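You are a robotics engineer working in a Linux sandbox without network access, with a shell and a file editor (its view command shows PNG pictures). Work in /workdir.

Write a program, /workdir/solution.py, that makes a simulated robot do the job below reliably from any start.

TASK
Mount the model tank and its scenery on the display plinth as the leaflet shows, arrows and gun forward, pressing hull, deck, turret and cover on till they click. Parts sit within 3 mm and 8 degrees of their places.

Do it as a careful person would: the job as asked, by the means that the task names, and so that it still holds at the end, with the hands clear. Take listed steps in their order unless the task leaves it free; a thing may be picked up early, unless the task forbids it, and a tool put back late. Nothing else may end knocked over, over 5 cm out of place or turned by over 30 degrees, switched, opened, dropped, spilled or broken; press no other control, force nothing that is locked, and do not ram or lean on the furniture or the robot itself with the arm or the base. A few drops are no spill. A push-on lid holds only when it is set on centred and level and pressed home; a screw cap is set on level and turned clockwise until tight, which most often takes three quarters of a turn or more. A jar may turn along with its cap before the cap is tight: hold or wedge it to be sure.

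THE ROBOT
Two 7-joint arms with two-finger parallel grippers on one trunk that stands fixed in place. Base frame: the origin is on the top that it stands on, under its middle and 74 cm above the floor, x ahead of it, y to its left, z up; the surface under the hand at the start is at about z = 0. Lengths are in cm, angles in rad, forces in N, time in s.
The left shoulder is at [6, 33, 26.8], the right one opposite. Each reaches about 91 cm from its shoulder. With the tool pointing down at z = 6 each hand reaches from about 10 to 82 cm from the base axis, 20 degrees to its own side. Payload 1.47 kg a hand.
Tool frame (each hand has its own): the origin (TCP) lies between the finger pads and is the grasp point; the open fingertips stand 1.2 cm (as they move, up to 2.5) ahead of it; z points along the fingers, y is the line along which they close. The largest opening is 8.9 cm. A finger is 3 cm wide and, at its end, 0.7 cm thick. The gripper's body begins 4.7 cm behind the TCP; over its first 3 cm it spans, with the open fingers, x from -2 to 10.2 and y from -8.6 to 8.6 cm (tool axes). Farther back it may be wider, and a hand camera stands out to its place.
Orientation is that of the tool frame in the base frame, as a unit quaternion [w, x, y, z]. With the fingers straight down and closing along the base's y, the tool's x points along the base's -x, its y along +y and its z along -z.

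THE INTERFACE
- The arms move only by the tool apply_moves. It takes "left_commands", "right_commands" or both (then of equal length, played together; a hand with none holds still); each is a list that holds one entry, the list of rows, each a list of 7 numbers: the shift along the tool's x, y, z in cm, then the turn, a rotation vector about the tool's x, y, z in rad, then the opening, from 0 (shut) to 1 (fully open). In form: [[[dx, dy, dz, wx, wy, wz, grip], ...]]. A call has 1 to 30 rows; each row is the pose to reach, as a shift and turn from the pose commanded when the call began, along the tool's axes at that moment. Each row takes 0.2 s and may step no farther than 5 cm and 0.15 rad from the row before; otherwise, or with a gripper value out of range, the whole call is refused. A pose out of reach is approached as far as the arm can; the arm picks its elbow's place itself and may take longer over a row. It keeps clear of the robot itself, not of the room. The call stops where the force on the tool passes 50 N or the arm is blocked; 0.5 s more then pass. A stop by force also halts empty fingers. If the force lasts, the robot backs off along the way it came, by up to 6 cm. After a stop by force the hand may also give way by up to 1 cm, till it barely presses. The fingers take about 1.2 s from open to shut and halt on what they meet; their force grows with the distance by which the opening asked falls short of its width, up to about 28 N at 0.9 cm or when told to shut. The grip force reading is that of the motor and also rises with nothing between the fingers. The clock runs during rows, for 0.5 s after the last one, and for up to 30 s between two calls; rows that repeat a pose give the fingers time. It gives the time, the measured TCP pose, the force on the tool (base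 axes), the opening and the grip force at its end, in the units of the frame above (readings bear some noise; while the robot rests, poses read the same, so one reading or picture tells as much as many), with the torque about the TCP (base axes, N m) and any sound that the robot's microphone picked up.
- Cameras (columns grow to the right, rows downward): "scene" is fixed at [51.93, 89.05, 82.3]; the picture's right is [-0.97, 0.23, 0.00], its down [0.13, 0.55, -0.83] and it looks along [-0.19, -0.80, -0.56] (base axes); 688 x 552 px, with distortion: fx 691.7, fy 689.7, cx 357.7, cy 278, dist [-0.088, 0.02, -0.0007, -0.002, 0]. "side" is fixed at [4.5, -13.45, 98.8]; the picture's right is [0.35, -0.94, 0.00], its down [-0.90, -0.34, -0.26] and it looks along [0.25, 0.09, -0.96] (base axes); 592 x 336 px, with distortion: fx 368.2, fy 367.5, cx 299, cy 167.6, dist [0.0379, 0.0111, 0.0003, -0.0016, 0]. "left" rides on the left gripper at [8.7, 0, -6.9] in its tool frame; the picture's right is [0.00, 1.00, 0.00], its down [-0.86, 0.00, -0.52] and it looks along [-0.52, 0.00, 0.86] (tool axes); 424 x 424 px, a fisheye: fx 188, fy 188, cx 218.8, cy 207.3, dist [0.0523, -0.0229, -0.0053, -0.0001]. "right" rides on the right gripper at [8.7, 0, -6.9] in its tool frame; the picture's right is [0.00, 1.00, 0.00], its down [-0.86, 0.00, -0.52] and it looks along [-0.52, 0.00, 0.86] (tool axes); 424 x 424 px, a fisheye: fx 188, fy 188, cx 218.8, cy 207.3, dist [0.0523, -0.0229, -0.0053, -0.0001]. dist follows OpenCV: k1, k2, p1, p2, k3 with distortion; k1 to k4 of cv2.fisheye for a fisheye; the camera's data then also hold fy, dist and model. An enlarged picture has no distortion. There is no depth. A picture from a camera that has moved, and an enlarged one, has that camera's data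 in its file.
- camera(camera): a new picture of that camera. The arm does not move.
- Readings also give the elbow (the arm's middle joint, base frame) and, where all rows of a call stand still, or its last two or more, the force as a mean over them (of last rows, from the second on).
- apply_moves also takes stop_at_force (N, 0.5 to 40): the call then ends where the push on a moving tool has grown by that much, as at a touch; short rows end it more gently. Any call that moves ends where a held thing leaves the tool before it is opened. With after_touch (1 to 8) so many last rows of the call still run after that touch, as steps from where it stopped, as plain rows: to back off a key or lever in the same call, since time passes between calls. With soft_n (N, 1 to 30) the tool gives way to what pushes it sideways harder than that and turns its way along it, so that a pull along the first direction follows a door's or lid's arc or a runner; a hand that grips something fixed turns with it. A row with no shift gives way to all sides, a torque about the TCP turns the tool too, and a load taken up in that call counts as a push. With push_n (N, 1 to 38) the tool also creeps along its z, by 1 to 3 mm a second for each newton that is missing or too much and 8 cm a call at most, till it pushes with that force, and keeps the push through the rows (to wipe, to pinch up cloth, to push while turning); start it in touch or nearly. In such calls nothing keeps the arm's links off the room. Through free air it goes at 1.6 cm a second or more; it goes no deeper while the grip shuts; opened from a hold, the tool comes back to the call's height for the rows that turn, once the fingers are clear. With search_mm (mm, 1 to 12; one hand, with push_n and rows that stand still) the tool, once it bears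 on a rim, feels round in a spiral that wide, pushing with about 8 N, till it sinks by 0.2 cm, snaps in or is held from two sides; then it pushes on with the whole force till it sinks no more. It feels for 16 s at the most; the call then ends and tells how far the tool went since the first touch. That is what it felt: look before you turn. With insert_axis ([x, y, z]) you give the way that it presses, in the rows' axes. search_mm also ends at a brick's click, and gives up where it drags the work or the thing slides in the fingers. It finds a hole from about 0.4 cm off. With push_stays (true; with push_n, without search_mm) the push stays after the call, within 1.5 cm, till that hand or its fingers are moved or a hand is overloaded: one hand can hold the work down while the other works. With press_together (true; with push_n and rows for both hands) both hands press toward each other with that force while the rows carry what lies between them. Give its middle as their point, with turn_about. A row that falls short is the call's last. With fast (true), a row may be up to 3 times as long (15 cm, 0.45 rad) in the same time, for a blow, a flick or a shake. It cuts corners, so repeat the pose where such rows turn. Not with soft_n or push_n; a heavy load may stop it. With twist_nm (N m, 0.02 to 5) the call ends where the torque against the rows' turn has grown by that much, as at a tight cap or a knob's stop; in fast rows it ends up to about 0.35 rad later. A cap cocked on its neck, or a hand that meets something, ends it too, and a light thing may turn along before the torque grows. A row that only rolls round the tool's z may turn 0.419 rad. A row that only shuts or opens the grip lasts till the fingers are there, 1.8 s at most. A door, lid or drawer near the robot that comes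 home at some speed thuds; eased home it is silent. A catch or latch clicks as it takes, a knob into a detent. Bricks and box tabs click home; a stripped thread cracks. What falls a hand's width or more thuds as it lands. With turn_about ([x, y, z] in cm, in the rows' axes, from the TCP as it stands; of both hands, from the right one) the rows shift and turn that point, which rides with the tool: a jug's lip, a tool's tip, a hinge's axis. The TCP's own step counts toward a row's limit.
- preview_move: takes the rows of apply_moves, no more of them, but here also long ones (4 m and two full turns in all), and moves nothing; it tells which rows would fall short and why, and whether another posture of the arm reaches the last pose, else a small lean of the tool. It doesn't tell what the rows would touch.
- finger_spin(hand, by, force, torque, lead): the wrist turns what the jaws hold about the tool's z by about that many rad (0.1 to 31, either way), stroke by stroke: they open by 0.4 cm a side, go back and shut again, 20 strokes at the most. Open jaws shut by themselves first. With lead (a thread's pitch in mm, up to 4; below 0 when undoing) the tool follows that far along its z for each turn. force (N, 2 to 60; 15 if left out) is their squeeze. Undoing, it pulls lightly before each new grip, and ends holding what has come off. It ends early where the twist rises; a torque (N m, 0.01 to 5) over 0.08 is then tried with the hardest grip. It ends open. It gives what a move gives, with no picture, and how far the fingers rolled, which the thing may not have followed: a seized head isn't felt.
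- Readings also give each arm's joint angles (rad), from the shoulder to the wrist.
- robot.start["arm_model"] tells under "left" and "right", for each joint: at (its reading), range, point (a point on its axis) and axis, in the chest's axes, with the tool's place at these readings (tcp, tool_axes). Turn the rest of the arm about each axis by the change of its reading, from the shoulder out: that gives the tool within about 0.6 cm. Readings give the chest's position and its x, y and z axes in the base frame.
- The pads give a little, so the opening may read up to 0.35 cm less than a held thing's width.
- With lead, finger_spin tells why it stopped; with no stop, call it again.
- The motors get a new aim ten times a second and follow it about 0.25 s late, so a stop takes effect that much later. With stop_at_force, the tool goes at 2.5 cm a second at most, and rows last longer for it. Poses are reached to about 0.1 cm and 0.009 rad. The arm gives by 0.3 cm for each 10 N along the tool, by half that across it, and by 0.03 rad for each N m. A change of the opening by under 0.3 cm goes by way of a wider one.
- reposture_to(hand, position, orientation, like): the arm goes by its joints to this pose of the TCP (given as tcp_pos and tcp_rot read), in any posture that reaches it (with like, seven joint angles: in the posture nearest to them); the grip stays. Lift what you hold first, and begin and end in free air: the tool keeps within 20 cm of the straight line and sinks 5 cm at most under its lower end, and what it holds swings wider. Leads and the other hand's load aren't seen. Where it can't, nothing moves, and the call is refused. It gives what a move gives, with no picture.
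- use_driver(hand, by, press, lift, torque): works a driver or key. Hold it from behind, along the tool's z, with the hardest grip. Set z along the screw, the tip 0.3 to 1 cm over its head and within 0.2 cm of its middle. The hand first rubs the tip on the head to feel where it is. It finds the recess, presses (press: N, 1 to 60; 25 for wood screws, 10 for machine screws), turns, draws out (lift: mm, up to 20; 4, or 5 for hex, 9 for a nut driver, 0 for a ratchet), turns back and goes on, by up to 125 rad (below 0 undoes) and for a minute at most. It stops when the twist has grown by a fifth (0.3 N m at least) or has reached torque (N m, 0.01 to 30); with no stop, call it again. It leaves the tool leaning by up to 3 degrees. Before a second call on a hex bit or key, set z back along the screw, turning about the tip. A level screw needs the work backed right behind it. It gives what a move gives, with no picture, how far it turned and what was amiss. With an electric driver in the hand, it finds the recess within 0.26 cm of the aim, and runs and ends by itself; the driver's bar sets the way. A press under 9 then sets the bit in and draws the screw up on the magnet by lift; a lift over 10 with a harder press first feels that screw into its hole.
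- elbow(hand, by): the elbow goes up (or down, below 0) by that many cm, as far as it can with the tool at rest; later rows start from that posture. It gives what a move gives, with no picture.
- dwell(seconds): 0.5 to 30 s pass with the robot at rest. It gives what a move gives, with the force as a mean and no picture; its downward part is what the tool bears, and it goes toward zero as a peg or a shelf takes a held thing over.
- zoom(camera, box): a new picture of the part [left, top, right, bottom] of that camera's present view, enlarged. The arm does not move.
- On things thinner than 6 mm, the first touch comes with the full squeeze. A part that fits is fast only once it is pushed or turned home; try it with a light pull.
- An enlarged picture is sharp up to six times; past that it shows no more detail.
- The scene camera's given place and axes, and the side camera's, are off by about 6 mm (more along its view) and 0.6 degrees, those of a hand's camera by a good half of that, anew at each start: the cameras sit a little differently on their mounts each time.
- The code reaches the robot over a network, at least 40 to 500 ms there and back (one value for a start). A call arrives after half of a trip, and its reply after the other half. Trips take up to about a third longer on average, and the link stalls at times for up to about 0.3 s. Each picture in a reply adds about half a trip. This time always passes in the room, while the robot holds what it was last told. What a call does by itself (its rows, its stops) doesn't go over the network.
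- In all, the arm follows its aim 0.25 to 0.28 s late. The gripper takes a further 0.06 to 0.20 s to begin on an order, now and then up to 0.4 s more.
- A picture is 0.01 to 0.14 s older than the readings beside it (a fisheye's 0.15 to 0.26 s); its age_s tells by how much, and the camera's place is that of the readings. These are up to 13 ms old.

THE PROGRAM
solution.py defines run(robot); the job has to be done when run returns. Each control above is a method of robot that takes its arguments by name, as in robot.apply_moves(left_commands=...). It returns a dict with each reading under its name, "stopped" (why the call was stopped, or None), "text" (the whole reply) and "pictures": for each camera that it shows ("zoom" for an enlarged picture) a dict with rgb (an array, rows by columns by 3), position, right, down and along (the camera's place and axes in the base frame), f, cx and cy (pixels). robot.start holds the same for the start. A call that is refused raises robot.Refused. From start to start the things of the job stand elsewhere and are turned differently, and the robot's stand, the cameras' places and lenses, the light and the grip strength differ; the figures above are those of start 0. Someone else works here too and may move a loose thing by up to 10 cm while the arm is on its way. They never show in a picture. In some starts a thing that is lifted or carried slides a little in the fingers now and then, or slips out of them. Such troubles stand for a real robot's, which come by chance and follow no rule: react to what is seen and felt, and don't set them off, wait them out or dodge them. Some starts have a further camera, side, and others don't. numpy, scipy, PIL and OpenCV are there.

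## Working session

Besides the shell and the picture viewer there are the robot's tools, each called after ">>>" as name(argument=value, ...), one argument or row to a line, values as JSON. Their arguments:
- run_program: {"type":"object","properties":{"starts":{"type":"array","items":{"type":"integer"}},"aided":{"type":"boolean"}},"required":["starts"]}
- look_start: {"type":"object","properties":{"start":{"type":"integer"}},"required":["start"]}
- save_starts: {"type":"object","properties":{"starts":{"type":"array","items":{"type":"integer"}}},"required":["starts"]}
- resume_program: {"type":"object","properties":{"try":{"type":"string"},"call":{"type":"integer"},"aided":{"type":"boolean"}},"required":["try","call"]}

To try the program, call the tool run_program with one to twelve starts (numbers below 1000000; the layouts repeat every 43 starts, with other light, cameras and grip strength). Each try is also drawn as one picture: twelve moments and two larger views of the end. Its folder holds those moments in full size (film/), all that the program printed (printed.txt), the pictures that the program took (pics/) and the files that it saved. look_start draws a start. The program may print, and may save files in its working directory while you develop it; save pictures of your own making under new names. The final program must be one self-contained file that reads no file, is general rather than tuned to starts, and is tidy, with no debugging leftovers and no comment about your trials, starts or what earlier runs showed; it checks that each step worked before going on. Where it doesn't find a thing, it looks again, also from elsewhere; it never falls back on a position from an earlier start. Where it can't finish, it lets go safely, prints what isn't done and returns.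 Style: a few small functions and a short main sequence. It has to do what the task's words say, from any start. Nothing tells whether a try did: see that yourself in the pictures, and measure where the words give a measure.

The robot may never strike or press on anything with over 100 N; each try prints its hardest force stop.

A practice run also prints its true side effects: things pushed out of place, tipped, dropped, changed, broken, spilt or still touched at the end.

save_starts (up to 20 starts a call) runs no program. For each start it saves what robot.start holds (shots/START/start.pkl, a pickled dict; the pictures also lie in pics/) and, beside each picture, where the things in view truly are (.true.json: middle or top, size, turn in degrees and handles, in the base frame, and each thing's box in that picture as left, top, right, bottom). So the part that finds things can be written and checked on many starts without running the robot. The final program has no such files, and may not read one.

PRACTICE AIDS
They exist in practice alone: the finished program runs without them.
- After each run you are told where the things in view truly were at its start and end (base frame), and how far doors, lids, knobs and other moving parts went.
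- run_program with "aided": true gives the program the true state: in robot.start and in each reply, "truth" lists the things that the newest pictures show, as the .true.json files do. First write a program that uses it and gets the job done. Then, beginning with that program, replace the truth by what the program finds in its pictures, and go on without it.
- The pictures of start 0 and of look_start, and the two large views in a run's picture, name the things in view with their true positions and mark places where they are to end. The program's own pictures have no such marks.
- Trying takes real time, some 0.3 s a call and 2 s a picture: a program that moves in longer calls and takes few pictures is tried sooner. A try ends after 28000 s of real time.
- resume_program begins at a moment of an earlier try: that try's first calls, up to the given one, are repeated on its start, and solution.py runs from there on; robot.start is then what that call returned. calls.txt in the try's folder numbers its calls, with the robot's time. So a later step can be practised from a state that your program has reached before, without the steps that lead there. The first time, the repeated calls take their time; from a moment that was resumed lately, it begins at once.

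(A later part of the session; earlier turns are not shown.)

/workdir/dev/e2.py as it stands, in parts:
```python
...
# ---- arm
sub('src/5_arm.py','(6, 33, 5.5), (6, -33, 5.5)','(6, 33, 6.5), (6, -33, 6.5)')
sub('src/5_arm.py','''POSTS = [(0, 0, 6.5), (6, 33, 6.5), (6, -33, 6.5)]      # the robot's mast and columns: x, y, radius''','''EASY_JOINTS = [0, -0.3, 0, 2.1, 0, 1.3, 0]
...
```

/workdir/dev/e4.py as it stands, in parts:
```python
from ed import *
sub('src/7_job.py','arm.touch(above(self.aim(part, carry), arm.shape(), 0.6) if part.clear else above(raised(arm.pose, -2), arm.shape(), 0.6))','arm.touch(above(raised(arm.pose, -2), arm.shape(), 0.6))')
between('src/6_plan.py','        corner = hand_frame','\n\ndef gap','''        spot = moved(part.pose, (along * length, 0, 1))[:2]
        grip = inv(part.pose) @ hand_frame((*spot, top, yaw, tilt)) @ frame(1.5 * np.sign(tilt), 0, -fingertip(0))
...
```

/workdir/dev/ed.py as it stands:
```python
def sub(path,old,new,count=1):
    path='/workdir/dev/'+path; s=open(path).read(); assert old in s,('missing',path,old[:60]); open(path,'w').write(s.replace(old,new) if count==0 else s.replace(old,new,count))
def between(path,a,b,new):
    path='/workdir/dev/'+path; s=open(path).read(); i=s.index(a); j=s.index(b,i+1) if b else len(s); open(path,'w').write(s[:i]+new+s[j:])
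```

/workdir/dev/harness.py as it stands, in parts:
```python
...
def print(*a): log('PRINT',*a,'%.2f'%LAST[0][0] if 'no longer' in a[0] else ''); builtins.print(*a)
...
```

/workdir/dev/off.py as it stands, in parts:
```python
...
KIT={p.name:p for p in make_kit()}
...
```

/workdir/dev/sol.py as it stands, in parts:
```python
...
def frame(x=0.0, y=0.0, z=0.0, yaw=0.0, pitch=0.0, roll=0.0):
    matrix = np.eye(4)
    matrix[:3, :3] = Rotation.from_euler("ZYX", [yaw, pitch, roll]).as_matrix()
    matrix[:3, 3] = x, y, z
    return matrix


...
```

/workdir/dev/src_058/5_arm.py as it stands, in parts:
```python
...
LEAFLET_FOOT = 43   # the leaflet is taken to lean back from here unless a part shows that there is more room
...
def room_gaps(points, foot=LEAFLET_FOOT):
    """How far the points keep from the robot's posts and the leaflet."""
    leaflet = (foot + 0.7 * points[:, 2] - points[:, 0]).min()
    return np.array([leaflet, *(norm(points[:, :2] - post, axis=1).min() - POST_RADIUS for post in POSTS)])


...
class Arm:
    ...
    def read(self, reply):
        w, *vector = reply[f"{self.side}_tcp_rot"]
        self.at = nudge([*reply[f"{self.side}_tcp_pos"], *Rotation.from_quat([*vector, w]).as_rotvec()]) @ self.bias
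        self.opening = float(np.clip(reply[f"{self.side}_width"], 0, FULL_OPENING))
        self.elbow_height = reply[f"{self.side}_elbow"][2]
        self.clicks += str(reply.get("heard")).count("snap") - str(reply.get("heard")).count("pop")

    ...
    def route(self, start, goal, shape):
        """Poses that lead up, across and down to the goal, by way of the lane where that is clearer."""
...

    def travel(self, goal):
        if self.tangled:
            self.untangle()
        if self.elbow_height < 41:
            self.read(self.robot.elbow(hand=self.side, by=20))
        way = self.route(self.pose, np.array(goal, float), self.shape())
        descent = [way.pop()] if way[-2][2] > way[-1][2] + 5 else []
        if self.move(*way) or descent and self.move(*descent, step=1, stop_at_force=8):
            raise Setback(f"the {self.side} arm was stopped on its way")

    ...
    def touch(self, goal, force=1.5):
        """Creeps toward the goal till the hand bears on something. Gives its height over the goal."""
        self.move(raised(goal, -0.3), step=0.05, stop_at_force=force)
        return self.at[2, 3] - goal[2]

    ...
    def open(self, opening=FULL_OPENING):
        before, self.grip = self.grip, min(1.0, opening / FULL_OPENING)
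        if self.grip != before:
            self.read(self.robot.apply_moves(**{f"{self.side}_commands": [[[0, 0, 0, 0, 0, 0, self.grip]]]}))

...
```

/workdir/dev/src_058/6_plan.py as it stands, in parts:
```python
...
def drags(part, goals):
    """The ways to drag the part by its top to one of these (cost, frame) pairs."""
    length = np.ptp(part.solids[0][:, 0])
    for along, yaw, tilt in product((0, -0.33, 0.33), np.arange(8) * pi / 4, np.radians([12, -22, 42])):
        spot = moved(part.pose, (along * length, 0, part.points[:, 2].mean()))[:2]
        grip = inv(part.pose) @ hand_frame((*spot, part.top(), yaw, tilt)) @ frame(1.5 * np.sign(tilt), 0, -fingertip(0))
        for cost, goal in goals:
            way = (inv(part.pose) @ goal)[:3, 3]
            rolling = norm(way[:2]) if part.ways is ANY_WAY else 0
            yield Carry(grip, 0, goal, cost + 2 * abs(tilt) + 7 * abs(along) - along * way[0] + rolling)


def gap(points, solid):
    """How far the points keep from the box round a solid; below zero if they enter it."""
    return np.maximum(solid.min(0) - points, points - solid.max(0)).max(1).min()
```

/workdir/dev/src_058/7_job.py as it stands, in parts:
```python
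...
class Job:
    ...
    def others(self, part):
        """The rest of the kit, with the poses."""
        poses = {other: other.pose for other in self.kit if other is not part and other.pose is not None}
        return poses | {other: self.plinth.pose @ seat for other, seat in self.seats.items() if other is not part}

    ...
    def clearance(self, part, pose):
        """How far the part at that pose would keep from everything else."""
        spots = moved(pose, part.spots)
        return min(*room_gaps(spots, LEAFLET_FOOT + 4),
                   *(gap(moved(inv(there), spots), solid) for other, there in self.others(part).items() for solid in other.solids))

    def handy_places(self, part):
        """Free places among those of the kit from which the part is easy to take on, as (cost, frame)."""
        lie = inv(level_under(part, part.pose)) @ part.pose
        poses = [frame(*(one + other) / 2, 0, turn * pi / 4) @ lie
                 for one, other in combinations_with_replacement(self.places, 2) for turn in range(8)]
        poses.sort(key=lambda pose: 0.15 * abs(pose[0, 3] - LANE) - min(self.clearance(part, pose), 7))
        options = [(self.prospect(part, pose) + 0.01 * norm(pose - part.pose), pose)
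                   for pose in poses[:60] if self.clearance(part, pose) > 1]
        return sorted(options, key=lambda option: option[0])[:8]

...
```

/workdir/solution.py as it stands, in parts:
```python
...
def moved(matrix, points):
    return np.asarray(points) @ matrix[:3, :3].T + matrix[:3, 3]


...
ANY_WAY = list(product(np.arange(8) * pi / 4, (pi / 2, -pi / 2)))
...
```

```bash
cd /workdir/dev; cat > endchk.py <<'E'
from off import *
import sys
# rows: start, then x y yaw of plinth wall plate tree drums hull deck turret cover
names=['wall','name plate','tree','drums','hull','deck','turret','cover']; worst=np.zeros((8,2))
for line in sys.stdin:
    a=np.array(line.split(),float); P=a[1:].reshape(9,3); T=frame(*P[0,:2],0,np.radians(P[0,2])); out=[]
    for i,(n,p) in enumerate(zip(names,P[1:])):
        q=frame(*p[:2],0,np.radians(p[2]))@frame({'hull':.08,'turret':2.9}.get(n,0))
        d=norm((inv(T)@q)[:2,3]-KIT[n].seat[:2])*10; per=360 if n in('hull','deck','turret') else 180
        ang=0 if n=='tree' else abs((p[2]-P[0,2]+per/2)%per-per/2); worst[i]=np.maximum(worst[i],(d,ang)); out.append((d,ang))
    print(int(a[0]),'worst mm %.1f deg %.0f'%tuple(np.max(out,axis=0)))
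print(dict(zip(names,worst.round(1).tolist())))
E
python3 endchk.py <<'E'
1013 24.5 -22.7 -91 26.3 -15.6 -91 22.8 -15.8 -91 25.7 -30.8 0 23.1 -30.7 -91 24.5 -23.5 -91 24.5 -23.5 -90 24.5 -20.5 -91 24.5 -22.7 89
1014 15.3 -17.3 8 8.0 -16.6 8 8.8 -20.0 8 23.2 -14.9 0 23.4 -17.5 8 16.2 -17.2 8 16.1 -17.2 8 13.1 -17.6 7 15.3 -17.3 -172
1015 30.4 -12.3 -91 32.2 -5.1 89 28.7 -5.3 89 31.6 -20.4 0 29.0 -20.2 -91 30.4 -13.1 -91 30.4 -13.1 -91 30.4 -10.0 -91 30.4 -12.3 -91
1016 34.9 -33.5 22 27.6 -34.6 22 29.1 -37.7 -158 41.9 -29.2 0 42.8 -31.7 22 35.6 -33.2 22 35.6 -33.2 22 32.8 -34.3 22 34.9 -33.5 -158
1017 26.2 -7.6 20 18.9 -8.5 -160 20.4 -11.6 20 33.4 -3.6 0 34.2 -6.0 -160 27.0 -7.3 20 27.0 -7.3 21 24.1 -8.4 20 26.2 -7.6 20
1018 31.0 -10.8 -88 32.5 -3.5 92 29.1 -3.9 92 32.5 -18.8 0 29.9 -18.8 -89 31.0 -11.6 -88 31.0 -11.6 -88 30.9 -8.5 -88 31.0 -10.8 -88
1019 12.9 -15.9 -94 15.0 -8.8 86 11.5 -8.9 -94 13.6 -24.1 0 11.0 -23.8 -94 12.8 -16.7 -94 12.8 -16.7 -94 13.0 -13.6 -94 12.9 -15.9 -94
1020 32.4 -0.1 166 38.9 -3.5 -14 39.5 -0.1 -14 24.2 0.6 0 25.0 3.0 -14 31.6 0.1 166 31.6 0.1 166 34.6 -0.7 166 32.4 -0.1 -14
1021 38.0 -16.5 -92 40.0 -9.4 88 36.5 -9.6 88 39.0 -24.7 0 36.4 -24.5 88 38.0 -17.3 -92 38.0 -17.3 -92 38.2 -14.3 -93 38.0 -16.5 -92
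1022 21.9 -2.3 177 29.0 -4.3 177 28.9 -0.8 -3 13.8 -3.2 0 14.0 -0.6 -3 21.1 -2.2 177 21.1 -2.2 177 24.2 -2.4 177 21.9 -2.3 -3
1023 29.0 -2.7 15 21.6 -3.0 15 22.8 -6.2 15 36.5 0.7 0 37.1 -1.8 15 29.8 -2.5 16 29.8 -2.5 15 26.8 -3.3 15 29.0 -2.7 15
1024 20.8 -26.3 -63 19.0 -19.1 117 16.1 -21.0 -63 25.7 -32.9 0 23.3 -34.0 117 21.2 -27.0 -63 21.2 -27.0 -63 19.8 -24.3 -64 20.8 -26.3 117
E
```

```text
1013 worst mm 0.8 deg 1
1014 worst mm 1.4 deg 1
1015 worst mm 1.0 deg 0
1016 worst mm 0.9 deg 0
1017 worst mm 1.2 deg 1
1018 worst mm 1.5 deg 1
1019 worst mm 1.0 deg 0
1020 worst mm 1.3 deg 0
1021 worst mm 1.0 deg 1
1022 worst mm 0.7 deg 0
1023 worst mm 1.2 deg 1
1024 worst mm 0.7 deg 1
{'wall': [1.0, 0.0], 'name plate': [1.5, 0.0], 'tree': [1.0, 0.0], 'drums': [1.3, 1.0], 'hull': [1.4, 1.0], 'deck': [0.9, 1.0], 'turret': [1.0, 1.0], 'cover': [0.0, 0.0]}
```

View /workdir/runs/058_start1015/film.png

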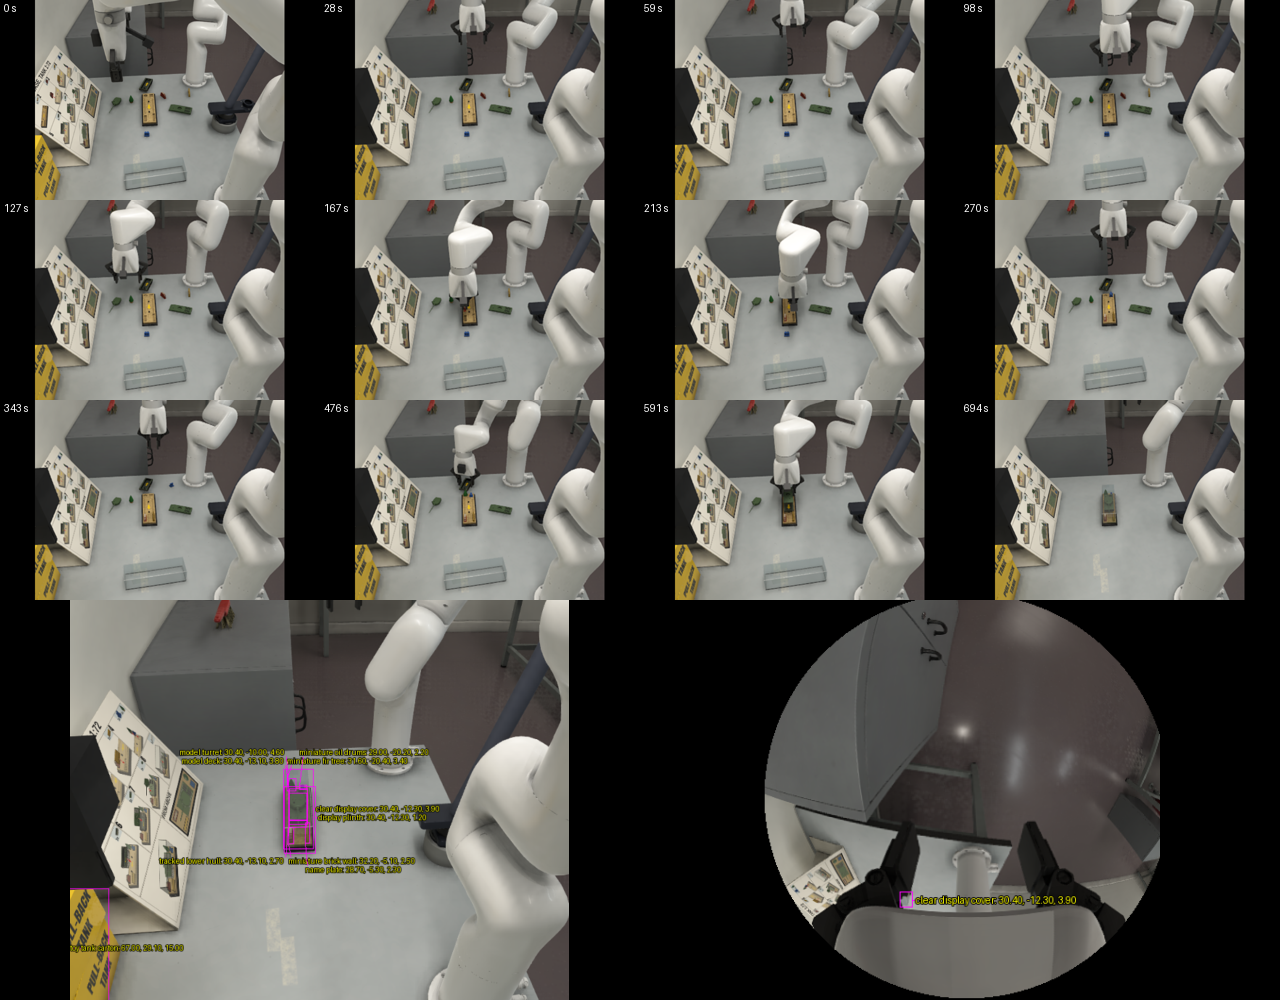

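```bash
cd /workdir/dev; cat > /tmp/e.py <<'E'
from ed import *
between('src/7_job.py','        return min(*room_gaps(spots, LEAFLET_FOOT + 4),','    def handy_places','''        gaps = [gap(moved(inv(there), spots), solid) for other, there in self.others(part).items() for solid in other.solids]
        return min(*room_gaps(spots, LEAFLET_FOOT + 4), *gaps)

''')
sub('src/6_plan.py','''rolling = norm(way[:2]) if part.ways is ANY_WAY else 0
''','''rolling = norm(way[:2]) if part.ways is ANY_WAY else 0     # a round part follows only along its axis
''')
sub('src/5_arm.py','''    def travel(self, goal):
''','''    def travel(self, goal):
        """Goes to the goal by a clear route. On a long way down, it stops at a touch."""
''')
E
PYTHONPATH=. python3 /tmp/e.py; ./build.sh; rm -rf src_059; cp -r src src_059; diff -r src src_058; md5sum ../solution.py; grep -n "open(['\"]\|truth\|pickle\|trial\|earlier run\|start [0-9]" ../solution.py; python3 - <<'E'
import ast,re
s=open('/workdir/solution.py').read(); t=ast.parse(s)
names=[n.name for n in ast.walk(t) if isinstance(n,(ast.FunctionDef,ast.ClassDef))]+[a.asname or a.name for n in ast.walk(t) if isinstance(n,(ast.Import,ast.ImportFrom)) for a in n.names]+re.findall(r'\b[A-Z_]{3,}\b',s)
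print('unused:',sorted({n for n in names if len(re.findall(r'\b%s\b'%n,s))<2}))
print('longest:',sorted(((n.end_lineno-n.lineno+1,n.name) for n in ast.walk(t) if isinstance(n,ast.FunctionDef)),reverse=True)[:6])
E
```

```text
1295 sol.py
diff -r src/5_arm.py src_058/5_arm.py
204d203
<         """Goes to the goal by a clear route. On a long way down, it stops at a touch."""
diff -r src/6_plan.py src_058/6_plan.py
104c104
<             rolling = norm(way[:2]) if part.ways is ANY_WAY else 0     # a round part follows only along its axis
---
>             rolling = norm(way[:2]) if part.ways is ANY_WAY else 0
diff -r src/7_job.py src_058/7_job.py
264,265c264,265
<         gaps = [gap(moved(inv(there), spots), solid) for other, there in self.others(part).items() for solid in other.solids]
<         return min(*room_gaps(spots, LEAFLET_FOOT + 4), *gaps)
---
>         return min(*room_gaps(spots, LEAFLET_FOOT + 4),
>                    *(gap(moved(inv(there), spots), solid) for other, there in self.others(part).items() for solid in other.solids))
10dbeb457ebace30a653f79426a4fa08  ../solution.py
330:            trial = shifted(pose, *x[:3])
331:            return np.concatenate([*map(misfit, views, [trial] * len(views), edges), mount_error[3:] / 0.005])
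568:            trial = pose + shift
569:            return 0.2 * norm(shift) + self.strain(trial) + 3 * room_cost(moved(hand_frame(trial), shape))
unused: ['INTER_LINEAR', 'MORPH_BLACKHAT', 'MORPH_CLOSE', 'MORPH_ELLIPSE', 'ZYX', '__post_init__', 'run']
longest: [(37, 'make_kit'), (26, 'overhead'), (21, 'route'), (21, 'inspect'), (19, 'pick'), (19, 'matches')]
```

>>> run_program(
  starts=[1025,1026,1027,1028,1029,1030,1031,1032,1033,1034,1035,1036],
)

```text
start 1025: the program ran to its end; ended at 626 s after 300 calls; force stops 0; side effects: none; picture: runs/059_start1025/film.png
truly, at the start (base frame, cm): display plinth middle [17.4, -2.4, 1.2], turned 16.0 degrees; miniature brick wall middle [30.4, -11.3, 1.2], turned 7.0 degrees; name plate middle [40.4, -5.5, 1.0], turned -154.0 degrees; miniature fir tree middle [34.4, -2.1, 2.1], turned -141.0 degrees; miniature oil drums middle [33.7, -16.1, 0.9], turned -86.0 degrees; tracked lower hull middle [20.9, -31.5, 0.9], turned -79.0 degrees; model deck middle [28.1, -20.5, 0.5], turned -92.0 degrees; model turret middle [45.0, -14.6, 0.7], turned 106.0 degrees; clear display cover middle [39.8, 19.3, 2.9], turned -57.0 degrees; display case leaflet middle [64.2, -8.5, 13.3], turned -90.0 degrees; toy tank carton middle [67.0, 29.1, 15.0], turned -92.0 degrees; toy tank carton middle [67.0, 29.5, 5.0], turned -89.0 degrees
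truly, at the end (base frame, cm): display plinth middle [17.6, -2.3, 1.2], turned 15.0 degrees; miniature brick wall middle [10.2, -2.5, 2.5], turned 15.0 degrees; name plate middle [11.4, -5.8, 2.3], turned 15.0 degrees; miniature fir tree middle [25.1, 1.1, 3.4], turned -89.0 degrees; miniature oil drums middle [25.6, -1.4, 2.2], turned -165.0 degrees; tracked lower hull middle [18.4, -2.0, 2.7], turned 15.0 degrees; model deck middle [18.4, -2.0, 3.8], turned 15.0 degrees; model turret middle [15.4, -2.8, 4.6], turned 15.0 degrees; clear display cover middle [17.6, -2.3, 3.9], turned -165.0 degrees; toy tank carton middle [67.0, 29.1, 15.0], turned -92.0 degrees; commander figure middle [45.0, 46.0, 1.7], turned -90.0 degrees
All parts are mounted.

start 1026: the program ran to its end; ended at 887 s after 411 calls; force stops 0; side effects: none; picture: runs/059_start1026/film.png
truly, at the start (base frame, cm): display plinth middle [26.1, -1.0, 1.2], turned -3.0 degrees; miniature brick wall middle [19.6, 8.2, 1.2], turned -23.0 degrees; name plate middle [29.6, -11.7, 1.0], turned 50.0 degrees; miniature fir tree middle [39.8, -15.4, 2.1], turned -178.0 degrees; miniature oil drums middle [23.9, -9.3, 0.9], turned 28.0 degrees; tracked lower hull middle [16.3, -17.8, 0.9], turned -86.0 degrees; model deck middle [45.0, -17.4, 0.5], turned -94.0 degrees; model turret middle [33.2, -36.5, 0.7], turned -165.0 degrees; clear display cover middle [32.1, 16.3, 2.9], turned -101.0 degrees; display case leaflet middle [60.6, -11.0, 13.3], turned -91.0 degrees; toy tank carton middle [67.0, 29.1, 15.0], turned -92.0 degrees
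truly, at the end (base frame, cm): display plinth middle [26.3, -1.0, 1.2], turned -1.0 degrees; miniature brick wall middle [19.2, 0.9, 2.5], turned 178.0 degrees; name plate middle [19.4, -2.6, 2.3], turned 179.0 degrees; miniature fir tree middle [34.5, 0.1, 3.4], turned 109.0 degrees; miniature oil drums middle [34.3, -2.5, 2.2], turned -1.0 degrees; tracked lower hull middle [27.1, -1.0, 2.7], turned -1.0 degrees; model deck middle [27.1, -1.0, 3.8], turned -1.0 degrees; model turret middle [24.1, -0.9, 4.6], turned -2.0 degrees; clear display cover middle [26.3, -1.0, 3.9], turned 179.0 degrees; toy tank carton middle [67.0, 29.1, 15.0], turned -92.0 degrees; commander figure middle [45.0, 46.0, 1.7], turned -90.0 degrees
Setback: the name plate slipped out of the fingers.
Setback: the drums slipped out of the fingers.
Setback: the drums slipped out of the fingers.
Setback: the fingers met something on their way down to the drums.
All parts are mounted.

start 1027: the program ran to its end; ended at 510 s after 261 calls; force stops 0; side effects: none; picture: runs/059_start1027/film.png
truly, at the start (base frame, cm): display plinth middle [25.5, -1.1, 1.2], turned 90.0 degrees; miniature brick wall middle [18.0, -3.5, 1.2], turned -102.0 degrees; name plate middle [37.6, -9.0, 1.0], turned 135.0 degrees; miniature fir tree middle [32.6, -12.0, 2.1], turned -139.0 degrees; miniature oil drums middle [41.2, -16.3, 0.9], turned -137.0 degrees; tracked lower hull middle [31.6, -25.0, 0.9], turned 122.0 degrees; model deck middle [22.9, -29.0, 0.5], turned 92.0 degrees; model turret middle [36.9, -36.4, 0.7], turned 30.0 degrees; clear display cover middle [44.6, 0.8, 2.9], turned 92.0 degrees; toy tank carton middle [67.0, 24.1, 15.0], turned -92.0 degrees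; display case leaflet middle [63.6, -10.3, 13.3], turned -92.0 degrees; toy tank carton middle [67.0, 24.5, 5.0], turned -89.0 degrees; commander figure middle [45.0, 41.0, 1.7], turned -90.0 degrees; turret roof middle [36.5, 40.1, 0.8], turned -84.0 degrees; toy turret middle [27.0, 40.1, 1.0], turned -95.0 degrees
truly, at the end (base frame, cm): display plinth middle [25.6, -1.3, 1.2], turned 90.0 degrees; miniature brick wall middle [23.9, -8.5, 2.5], turned -90.0 degrees; name plate middle [27.4, -8.2, 2.3], turned -90.0 degrees; miniature fir tree middle [24.4, 6.8, 3.4], turned -161.0 degrees; miniature oil drums middle [27.0, 6.7, 2.2], turned -90.0 degrees; tracked lower hull middle [25.6, -0.5, 2.7], turned 90.0 degrees; model deck middle [25.6, -0.5, 3.8], turned 90.0 degrees; model turret middle [25.6, -3.5, 4.6], turned 90.0 degrees; clear display cover middle [25.6, -1.3, 3.9], turned 90.0 degrees; toy tank leaflet middle [63.9, 60.5, 13.3], turned -90.0 degrees
All parts are mounted.

start 1028: the program ran to its end; ended at 702 s after 316 calls; force stops 0; side effects: none; picture: runs/059_start1028/film.png
truly, at the start (base frame, cm): display plinth middle [16.7, -10.7, 1.2], turned 0.0 degrees; miniature brick wall middle [28.7, -20.9, 1.2], turned -119.0 degrees; name plate middle [36.5, 11.2, 1.0], turned 137.0 degrees; miniature fir tree middle [30.0, 8.0, 2.1], turned -127.0 degrees; miniature oil drums middle [33.3, -3.1, 0.9], turned -108.0 degrees; tracked lower hull middle [25.9, -31.9, 0.9], turned -34.0 degrees; model deck middle [40.1, -26.1, 0.5], turned 75.0 degrees; model turret middle [38.9, -9.1, 0.7], turned -4.0 degrees; clear display cover middle [22.6, 17.9, 2.9], turned 172.0 degrees; toy tank carton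 middle [62.0, 29.1, 15.0], turned -92.0 degrees; toy tank carton middle [62.0, 29.5, 5.0], turned -89.0 degrees; display case leaflet middle [58.4, -8.1, 13.3], turned -92.0 degrees; commander figure middle [40.0, 46.0, 1.7], turned -90.0 degrees; turret roof middle [31.6, 45.1, 0.8], turned -84.0 degrees
truly, at the end (base frame, cm): display plinth middle [17.0, -10.9, 1.2], turned 0.0 degrees; miniature brick wall middle [9.9, -9.3, 2.5], turned 0.0 degrees; name plate middle [10.2, -12.8, 2.3], turned 0.0 degrees; miniature fir tree middle [25.1, -9.6, 3.4], turned -62.0 degrees; miniature oil drums middle [25.0, -12.2, 2.2], turned -179.0 degrees; tracked lower hull middle [17.9, -10.9, 2.7], turned 1.0 degrees; model deck middle [17.8, -10.9, 3.8], turned 1.0 degrees; model turret middle [14.8, -11.0, 4.6], turned 1.0 degrees; clear display cover middle [17.0, -10.9, 3.9], turned -180.0 degrees; toy tank carton middle [62.0, 29.1, 15.0], turned -92.0 degrees; toy tank leaflet middle [58.9, 65.5, 13.3], turned -90.0 degrees; commander figure middle [40.0, 46.0, 1.7], turned -90.0 degrees
Setback: the wall slipped out of the fingers.
All parts are mounted.

start 1029: the program ran to its end; ended at 557 s after 276 calls; force stops 0; side effects: none; picture: runs/059_start1029/film.png
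truly, at the start (base frame, cm): display plinth middle [26.5, 23.1, 1.2], turned 176.0 degrees; miniature brick wall middle [11.0, -14.3, 1.2], turned 32.0 degrees; name plate middle [22.7, -21.8, 1.0], turned 144.0 degrees; miniature fir tree middle [29.9, -20.1, 2.1], turned 130.0 degrees; miniature oil drums middle [38.1, -8.7, 0.9], turned 34.0 degrees; tracked lower hull middle [45.0, -19.3, 0.9], turned 74.0 degrees; model deck middle [23.4, -8.4, 0.5], turned 148.0 degrees; model turret middle [33.8, -31.9, 0.7], turned 37.0 degrees; clear display cover middle [38.6, 8.5, 2.9], turned 150.0 degrees; toy tank carton middle [67.0, 29.1, 15.0], turned -92.0 degrees; toy tank carton middle [67.0, 29.5, 5.0], turned -89.0 degrees; commander figure middle [45.0, 46.0, 1.7], turned -90.0 degrees; turret roof middle [36.6, 45.1, 0.8], turned -84.0 degrees; toy turret middle [27.0, 45.1, 1.0], turned -95.0 degrees; display case leaflet middle [63.9, -7.5, 13.3], turned -90.0 degrees; toy tank leaflet middle [63.9, 65.5, 13.3], turned -90.0 degrees
truly, at the end (base frame, cm): display plinth middle [26.6, 23.2, 1.2], turned 176.0 degrees; miniature brick wall middle [33.7, 20.9, 2.5], turned -4.0 degrees; name plate middle [33.6, 24.4, 2.3], turned -4.0 degrees; miniature fir tree middle [18.4, 22.5, 3.4], turned 126.0 degrees; miniature oil drums middle [18.7, 25.1, 2.2], turned 175.0 degrees; tracked lower hull middle [25.8, 23.2, 2.7], turned 176.0 degrees; model deck middle [25.8, 23.2, 3.8], turned 175.0 degrees; model turret middle [28.9, 23.0, 4.6], turned 176.0 degrees; clear display cover middle [26.6, 23.2, 3.9], turned 176.0 degrees; toy tank carton middle [67.0, 29.1, 15.0], turned -92.0 degrees; commander figure middle [45.0, 46.0, 1.7], turned -90.0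 degrees
All parts are mounted.

start 1030: the program ran to its end; ended at 559 s after 279 calls; force stops 0; side effects: none; picture: runs/059_start1030/film.png
truly, at the start (base frame, cm): display plinth middle [17.2, 1.5, 1.2], turned 7.0 degrees; miniature brick wall middle [41.9, -26.5, 1.2], turned 109.0 degrees; name plate middle [29.2, -24.0, 1.0], turned 129.0 degrees; miniature fir tree middle [25.9, -31.4, 2.1], turned 76.0 degrees; miniature oil drums middle [9.2, -19.3, 0.9], turned 142.0 degrees; tracked lower hull middle [35.8, -5.4, 0.9], turned -48.0 degrees; model deck middle [16.4, -15.1, 0.5], turned -101.0 degrees; model turret middle [31.3, -37.8, 0.7], turned 170.0 degrees; clear display cover middle [22.9, 17.5, 2.9], turned -156.0 degrees; display case leaflet middle [57.7, -14.8, 13.3], turned -91.0 degrees; toy tank carton middle [62.0, 24.1, 15.0], turned -92.0 degrees; toy tank carton middle [62.0, 24.5, 5.0], turned -89.0 degrees
truly, at the end (base frame, cm): display plinth middle [17.6, 1.3, 1.2], turned 8.0 degrees; miniature brick wall middle [10.2, 1.9, 2.5], turned 8.0 degrees; name plate middle [11.0, -1.4, 2.3], turned -172.0 degrees; miniature fir tree middle [25.4, 3.7, 3.4], turned 87.0 degrees; miniature oil drums middle [25.7, 1.1, 2.2], turned 8.0 degrees; tracked lower hull middle [18.4, 1.4, 2.7], turned 8.0 degrees; model deck middle [18.4, 1.4, 3.8], turned 8.0 degrees; model turret middle [15.3, 1.0, 4.6], turned 8.0 degrees; clear display cover middle [17.6, 1.3, 3.9], turned -172.0 degrees; toy tank leaflet middle [58.9, 60.5, 13.3], turned -90.0 degrees; toy tank carton middle [62.0, 24.1, 15.0], turned -92.0 degrees
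All parts are mounted.

start 1031: the program ran to its end; ended at 643 s after 267 calls; force stops 0; side effects: none; picture: runs/059_start1031/film.png
truly, at the start (base frame, cm): display plinth middle [28.2, -47.6, 1.2], turned -92.0 degrees; miniature brick wall middle [20.1, -36.7, 1.2], turned 104.0 degrees; name plate middle [49.7, -57.2, 1.0], turned -38.0 degrees; miniature fir tree middle [36.1, -47.3, 2.1], turned -91.0 degrees; miniature oil drums middle [36.4, -51.9, 0.9], turned -115.0 degrees; tracked lower hull middle [8.3, -63.7, 0.9], turned 125.0 degrees; model deck middle [19.5, -53.8, 0.5], turned -71.0 degrees; model turret middle [42.6, -66.2, 0.7], turned -86.0 degrees; clear display cover middle [41.9, -24.4, 2.9], turned -94.0 degrees; toy tank carton middle [67.0, -10.9, 15.0], turned -92.0 degrees; commander figure middle [45.0, 6.0, 1.7], turned -90.0 degrees; turret roof middle [36.5, 5.1, 0.8], turned -84.0 degrees; toy tank carton middle [67.0, -10.5, 5.0], turned -89.0 degrees; toy turret middle [27.0, 5.1, 1.0], turned -95.0 degrees; toy tank chassis middle [28.5, 22.5, 3.0], turned -90.0 degrees; toy tank leaflet middle [63.9, 25.5, 13.3], turned -90.0 degrees
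truly, at the end (base frame, cm): display plinth middle [28.2, -47.9, 1.2], turned -92.0 degrees; miniature brick wall middle [30.1, -40.7, 2.5], turned 88.0 degrees; name plate middle [26.7, -40.9, 2.3], turned -92.0 degrees; miniature fir tree middle [29.3, -56.0, 3.4], turned -71.0 degrees; miniature oil drums middle [26.7, -55.8, 2.2], turned -92.0 degrees; tracked lower hull middle [28.2, -48.7, 2.7], turned -92.0 degrees; model deck middle [28.2, -48.7, 3.8], turned -92.0 degrees; model turret middle [28.3, -45.6, 4.6], turned -92.0 degrees; clear display cover middle [28.2, -47.9, 3.9], turned 88.0 degrees
All parts are mounted.

start 1032: the program ran to its end; ended at 628 s after 308 calls; force stops 0; side effects: none; picture: runs/059_start1032/film.png
truly, at the start (base frame, cm): display plinth middle [29.6, -13.4, 1.2], turned -180.0 degrees; miniature brick wall middle [33.8, 7.0, 1.2], turned -139.0 degrees; name plate middle [43.3, -4.5, 1.0], turned -153.0 degrees; miniature fir tree middle [48.4, -7.3, 2.1], turned 88.0 degrees; miniature oil drums middle [19.9, -2.7, 0.9], turned -32.0 degrees; tracked lower hull middle [8.2, -18.5, 0.9], turned 90.0 degrees; model deck middle [22.2, -27.9, 0.5], turned -56.0 degrees; model turret middle [43.6, -27.7, 0.7], turned 40.0 degrees; clear display cover middle [18.4, 11.4, 2.9], turned -53.0 degrees; display case leaflet middle [64.5, -8.6, 13.3], turned -89.0 degrees; toy tank carton middle [67.0, 29.1, 15.0], turned -92.0 degrees; toy tank carton middle [67.0, 29.5, 5.0], turned -89.0 degrees
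truly, at the end (base frame, cm): display plinth middle [30.0, -13.5, 1.2], turned 180.0 degrees; miniature brick wall middle [37.1, -15.2, 2.5], turned 180.0 degrees; name plate middle [36.9, -11.7, 2.3], turned 180.0 degrees; miniature fir tree middle [21.9, -14.8, 3.4], turned 108.0 degrees; miniature oil drums middle [22.0, -12.2, 2.2], turned -180.0 degrees; tracked lower hull middle [29.2, -13.5, 2.7], turned -180.0 degrees; model deck middle [29.2, -13.5, 3.8], turned 180.0 degrees; model turret middle [32.2, -13.5, 4.6], turned -180.0 degrees; clear display cover middle [30.0, -13.5, 3.9], turned 180.0 degrees; toy tank carton middle [67.0, 29.1, 15.0], turned -92.0 degrees; commander figure middle [45.0, 46.0, 1.7], turned -90.0 degrees
Setback: the deck did not show at the expected place.
All parts are mounted.

start 1033: the program ran to its end; ended at 526 s after 264 calls; force stops 0; side effects: none; picture: runs/059_start1033/film.png
truly, at the start (base frame, cm): display plinth middle [15.2, -11.3, 1.2], turned 155.0 degrees; miniature brick wall middle [42.4, -27.4, 1.2], turned -60.0 degrees; name plate middle [46.4, -36.4, 1.0], turned -130.0 degrees; miniature fir tree middle [29.2, -8.9, 2.1], turned 65.0 degrees; miniature oil drums middle [30.8, -1.8, 0.9], turned 91.0 degrees; tracked lower hull middle [24.6, -32.4, 0.9], turned 32.0 degrees; model deck middle [37.1, -25.6, 0.5], turned 87.0 degrees; model turret middle [42.8, -13.0, 0.7], turned -113.0 degrees; clear display cover middle [29.2, 21.3, 2.9], turned 143.0 degrees; display case leaflet middle [62.4, -10.9, 13.3], turned -92.0 degrees; toy tank carton middle [67.0, 29.1, 15.0], turned -92.0 degrees; toy tank carton middle [67.0, 29.5, 5.0], turned -89.0 degrees
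truly, at the end (base frame, cm): display plinth middle [15.5, -11.6, 1.2], turned 155.0 degrees; miniature brick wall middle [21.3, -16.2, 2.5], turned -25.0 degrees; name plate middle [22.5, -12.8, 2.3], turned -25.0 degrees; miniature fir tree middle [7.7, -9.3, 3.4], turned 103.0 degrees; miniature oil drums middle [8.8, -7.0, 2.2], turned -25.0 degrees; tracked lower hull middle [14.8, -11.2, 2.7], turned 155.0 degrees; model deck middle [14.8, -11.2, 3.8], turned 155.0 degrees; model turret middle [17.6, -12.5, 4.6], turned 155.0 degrees; clear display cover middle [15.5, -11.6, 3.9], turned 155.0 degrees; toy tank carton middle [67.0, 29.1, 15.0], turned -92.0 degrees; commander figure middle [45.0, 46.0, 1.7], turned -90.0 degrees
All parts are mounted.

start 1034: the program ran to its end; ended at 548 s after 265 calls; force stops 0; side effects: none; picture: runs/059_start1034/film.png
truly, at the start (base frame, cm): display plinth middle [19.4, -0.6, 1.2], turned -179.0 degrees; miniature brick wall middle [10.5, -21.1, 1.2], turned 31.0 degrees; name plate middle [42.6, -13.5, 1.0], turned 53.0 degrees; miniature fir tree middle [50.0, -14.1, 2.1], turned 50.0 degrees; miniature oil drums middle [37.1, -14.3, 0.9], turned -108.0 degrees; tracked lower hull middle [22.8, -22.6, 0.9], turned 94.0 degrees; model deck middle [37.5, -22.7, 0.5], turned -86.0 degrees; model turret middle [28.6, -11.7, 0.7], turned -30.0 degrees; clear display cover middle [30.8, 21.2, 2.9], turned -67.0 degrees; toy tank carton middle [67.0, 29.1, 15.0], turned -92.0 degrees; display case leaflet middle [64.7, -13.3, 13.3], turned -90.0 degrees; toy tank carton middle [67.0, 29.5, 5.0], turned -89.0 degrees; commander figure middle [45.0, 46.0, 1.7], turned -90.0 degrees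; turret roof middle [36.6, 45.1, 0.8], turned -84.0 degrees
truly, at the end (base frame, cm): display plinth middle [19.7, -0.8, 1.2], turned 180.0 degrees; miniature brick wall middle [26.9, -2.5, 2.5], turned 0.0 degrees; name plate middle [26.6, 1.0, 2.3], turned 0.0 degrees; miniature fir tree middle [11.6, -2.0, 3.4], turned 46.0 degrees; miniature oil drums middle [11.7, 0.6, 2.2], turned 180.0 degrees; tracked lower hull middle [18.9, -0.8, 2.7], turned 180.0 degrees; model deck middle [18.9, -0.8, 3.8], turned 180.0 degrees; model turret middle [21.9, -0.8, 4.6], turned 179.0 degrees; clear display cover middle [19.7, -0.8, 3.9], turned 180.0 degrees; toy tank carton middle [67.0, 29.1, 15.0], turned -92.0 degrees; commander figure middle [45.0, 46.0, 1.7], turned -90.0 degrees
All parts are mounted.

start 1035: the program ran to its end; ended at 749 s after 379 calls; force stops 0; side effects: none; picture: runs/059_start1035/film.png
truly, at the start (base frame, cm): display plinth middle [18.0, -11.3, 1.2], turned 54.0 degrees; miniature brick wall middle [40.2, -36.6, 1.2], turned 9.0 degrees; name plate middle [35.9, 14.4, 1.0], turned 114.0 degrees; miniature fir tree middle [34.3, -3.7, 2.1], turned 149.0 degrees; miniature oil drums middle [36.3, -30.4, 0.9], turned 63.0 degrees; tracked lower hull middle [20.2, -29.2, 0.9], turned -102.0 degrees; model deck middle [32.9, -13.5, 0.5], turned 120.0 degrees; model turret middle [44.3, -18.9, 0.7], turned 92.0 degrees; clear display cover middle [19.4, 18.0, 2.9], turned 86.0 degrees; display case leaflet middle [58.3, -7.1, 13.3], turned -92.0 degrees; toy tank carton middle [62.0, 29.1, 15.0], turned -92.0 degrees; toy tank carton middle [62.0, 29.5, 5.0], turned -89.0 degrees
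truly, at the end (base frame, cm): display plinth middle [18.2, -11.1, 1.2], turned 54.0 degrees; miniature brick wall middle [12.6, -15.9, 2.5], turned -126.0 degrees; name plate middle [15.6, -17.7, 2.3], turned 54.0 degrees; miniature fir tree middle [22.0, -3.8, 3.4], turned -106.0 degrees; miniature oil drums middle [24.0, -5.4, 2.2], turned 54.0 degrees; tracked lower hull middle [18.7, -10.5, 2.7], turned 54.0 degrees; model deck middle [18.7, -10.5, 3.8], turned 54.0 degrees; model turret middle [16.9, -13.0, 4.6], turned 54.0 degrees; clear display cover middle [18.2, -11.1, 3.9], turned 54.0 degrees; toy tank carton middle [62.0, 29.1, 15.0], turned -92.0 degrees; toy tank leaflet middle [58.9, 65.5, 13.3], turned -90.0 degrees; commander figure middle [40.0, 46.0, 1.7], turned -90.0 degrees
Setback: the hull did not show at the expected place.
All parts are mounted.

start 1036: the program ran to its end; ended at 587 s after 292 calls; force stops 0; side effects: none; picture: runs/059_start1036/film.png
truly, at the start (base frame, cm): display plinth middle [28.6, -8.7, 1.2], turned -86.0 degrees; miniature brick wall middle [25.2, 6.1, 1.2], turned -27.0 degrees; name plate middle [38.8, -9.0, 1.0], turned -17.0 degrees; miniature fir tree middle [20.9, -13.0, 2.1], turned 27.0 degrees; miniature oil drums middle [37.9, 1.6, 0.9], turned 146.0 degrees; tracked lower hull middle [19.3, -23.6, 0.9], turned 176.0 degrees; model deck middle [32.6, -26.7, 0.5], turned 171.0 degrees; model turret middle [46.2, -12.5, 0.7], turned 91.0 degrees; clear display cover middle [43.1, 19.9, 2.9], turned 5.0 degrees; toy tank carton middle [67.0, 29.1, 15.0], turned -92.0 degrees; display case leaflet middle [64.4, -6.5, 13.3], turned -90.0 degrees; toy tank carton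 middle [67.0, 29.5, 5.0], turned -89.0 degrees; commander figure middle [45.0, 46.0, 1.7], turned -90.0 degrees; turret roof middle [36.6, 45.1, 0.8], turned -84.0 degrees; toy turret middle [27.0, 45.1, 1.0], turned -95.0 degrees
truly, at the end (base frame, cm): display plinth middle [28.5, -8.5, 1.2], turned -86.0 degrees; miniature brick wall middle [29.7, -1.2, 2.5], turned 94.0 degrees; name plate middle [26.3, -1.8, 2.3], turned -86.0 degrees; miniature fir tree middle [30.3, -16.5, 3.4], turned -20.0 degrees; miniature oil drums middle [27.7, -16.6, 2.2], turned 94.0 degrees; tracked lower hull middle [28.6, -9.3, 2.7], turned -87.0 degrees; model deck middle [28.6, -9.3, 3.8], turned -86.0 degrees; model turret middle [28.4, -6.3, 4.6], turned -86.0 degrees; clear display cover middle [28.5, -8.5, 3.9], turned -86.0 degrees; toy tank carton middle [67.0, 29.1, 15.0], turned -92.0 degrees; commander figure middle [45.0, 46.0, 1.7], turned -90.0 degrees
Setback: the drums did not show at the expected place.
All parts are mounted.
```

```bash
cd /workdir/dev; python3 endchk.py <<'E'
1025 17.6 -2.3 15 10.2 -2.5 15 11.4 -5.8 15 25.1 1.1 0 25.6 -1.4 -165 18.4 -2.0 15 18.4 -2.0 15 15.4 -2.8 15 17.6 -2.3 -165
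1026 26.3 -1.0 -1 19.2 0.9 178 19.4 -2.6 179 34.5 0.1 0 34.3 -2.5 -1 27.1 -1.0 -1 27.1 -1.0 -1 24.1 -0.9 -2 26.3 -1.0 179
1027 25.6 -1.3 90 23.9 -8.5 -90 27.4 -8.2 -90 24.4 6.8 0 27.0 6.7 -90 25.6 -0.5 90 25.6 -0.5 90 25.6 -3.5 90 25.6 -1.3 90
1028 17.0 -10.9 0 9.9 -9.3 0 10.2 -12.8 0 25.1 -9.6 0 25.0 -12.2 -179 17.9 -10.9 1 17.8 -10.9 1 14.8 -11.0 1 17.0 -10.9 -180
1029 26.6 23.2 176 33.7 20.9 -4 33.6 24.4 -4 18.4 22.5 0 18.7 25.1 175 25.8 23.2 176 25.8 23.2 175 28.9 23.0 176 26.6 23.2 176
1030 17.6 1.3 8 10.2 1.9 8 11.0 -1.4 -172 25.4 3.7 0 25.7 1.1 8 18.4 1.4 8 18.4 1.4 8 15.3 1.0 8 17.6 1.3 -172
1031 28.2 -47.9 -92 30.1 -40.7 88 26.7 -40.9 -92 29.3 -56.0 0 26.7 -55.8 -92 28.2 -48.7 -92 28.2 -48.7 -92 28.3 -45.6 -92 28.2 -47.9 88
1032 30.0 -13.5 180 37.1 -15.2 180 36.9 -11.7 180 21.9 -14.8 0 22.0 -12.2 -180 29.2 -13.5 -180 29.2 -13.5 180 32.2 -13.5 -180 30.0 -13.5 180
1033 15.5 -11.6 155 21.3 -16.2 -25 22.5 -12.8 -25 7.7 -9.3 0 8.8 -7.0 -25 14.8 -11.2 155 14.8 -11.2 155 17.6 -12.5 155 15.5 -11.6 155
1034 19.7 -0.8 180 26.9 -2.5 0 26.6 1.0 0 11.6 -2.0 0 11.7 0.6 180 18.9 -0.8 180 18.9 -0.8 180 21.9 -0.8 179 19.7 -0.8 180
1035 18.2 -11.1 54 12.6 -15.9 -126 15.6 -17.7 54 22.0 -3.8 0 24.0 -5.4 54 18.7 -10.5 54 18.7 -10.5 54 16.9 -13.0 54 18.2 -11.1 54
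1036 28.5 -8.5 -86 29.7 -1.2 94 26.3 -1.8 -86 30.3 -16.5 0 27.7 -16.6 94 28.6 -9.3 -87 28.6 -9.3 -86 28.4 -6.3 -86 28.5 -8.5 -86
E
md5sum ../solution.py ../runs/059_start1036/solution.py
```

```text
1025 worst mm 1.3 deg 0
1026 worst mm 1.0 deg 1
1027 worst mm 1.0 deg 0
1028 worst mm 1.4 deg 1
1029 worst mm 1.1 deg 1
1030 worst mm 0.9 deg 0
1031 worst mm 1.1 deg 0
1032 worst mm 1.0 deg 0
1033 worst mm 1.1 deg 0
1034 worst mm 1.0 deg 1
1035 worst mm 0.9 deg 0
1036 worst mm 1.0 deg 1
{'wall': [1.4, 1.0], 'name plate': [1.4, 0.0], 'tree': [1.1, 0.0], 'drums': [1.3, 1.0], 'hull': [1.3, 1.0], 'deck': [0.9, 1.0], 'turret': [0.9, 1.0], 'cover': [0.0, 0.0]}
10dbeb457ebace30a653f79426a4fa08  ../solution.py
10dbeb457ebace30a653f79426a4fa08  ../runs/059_start1036/solution.py
```

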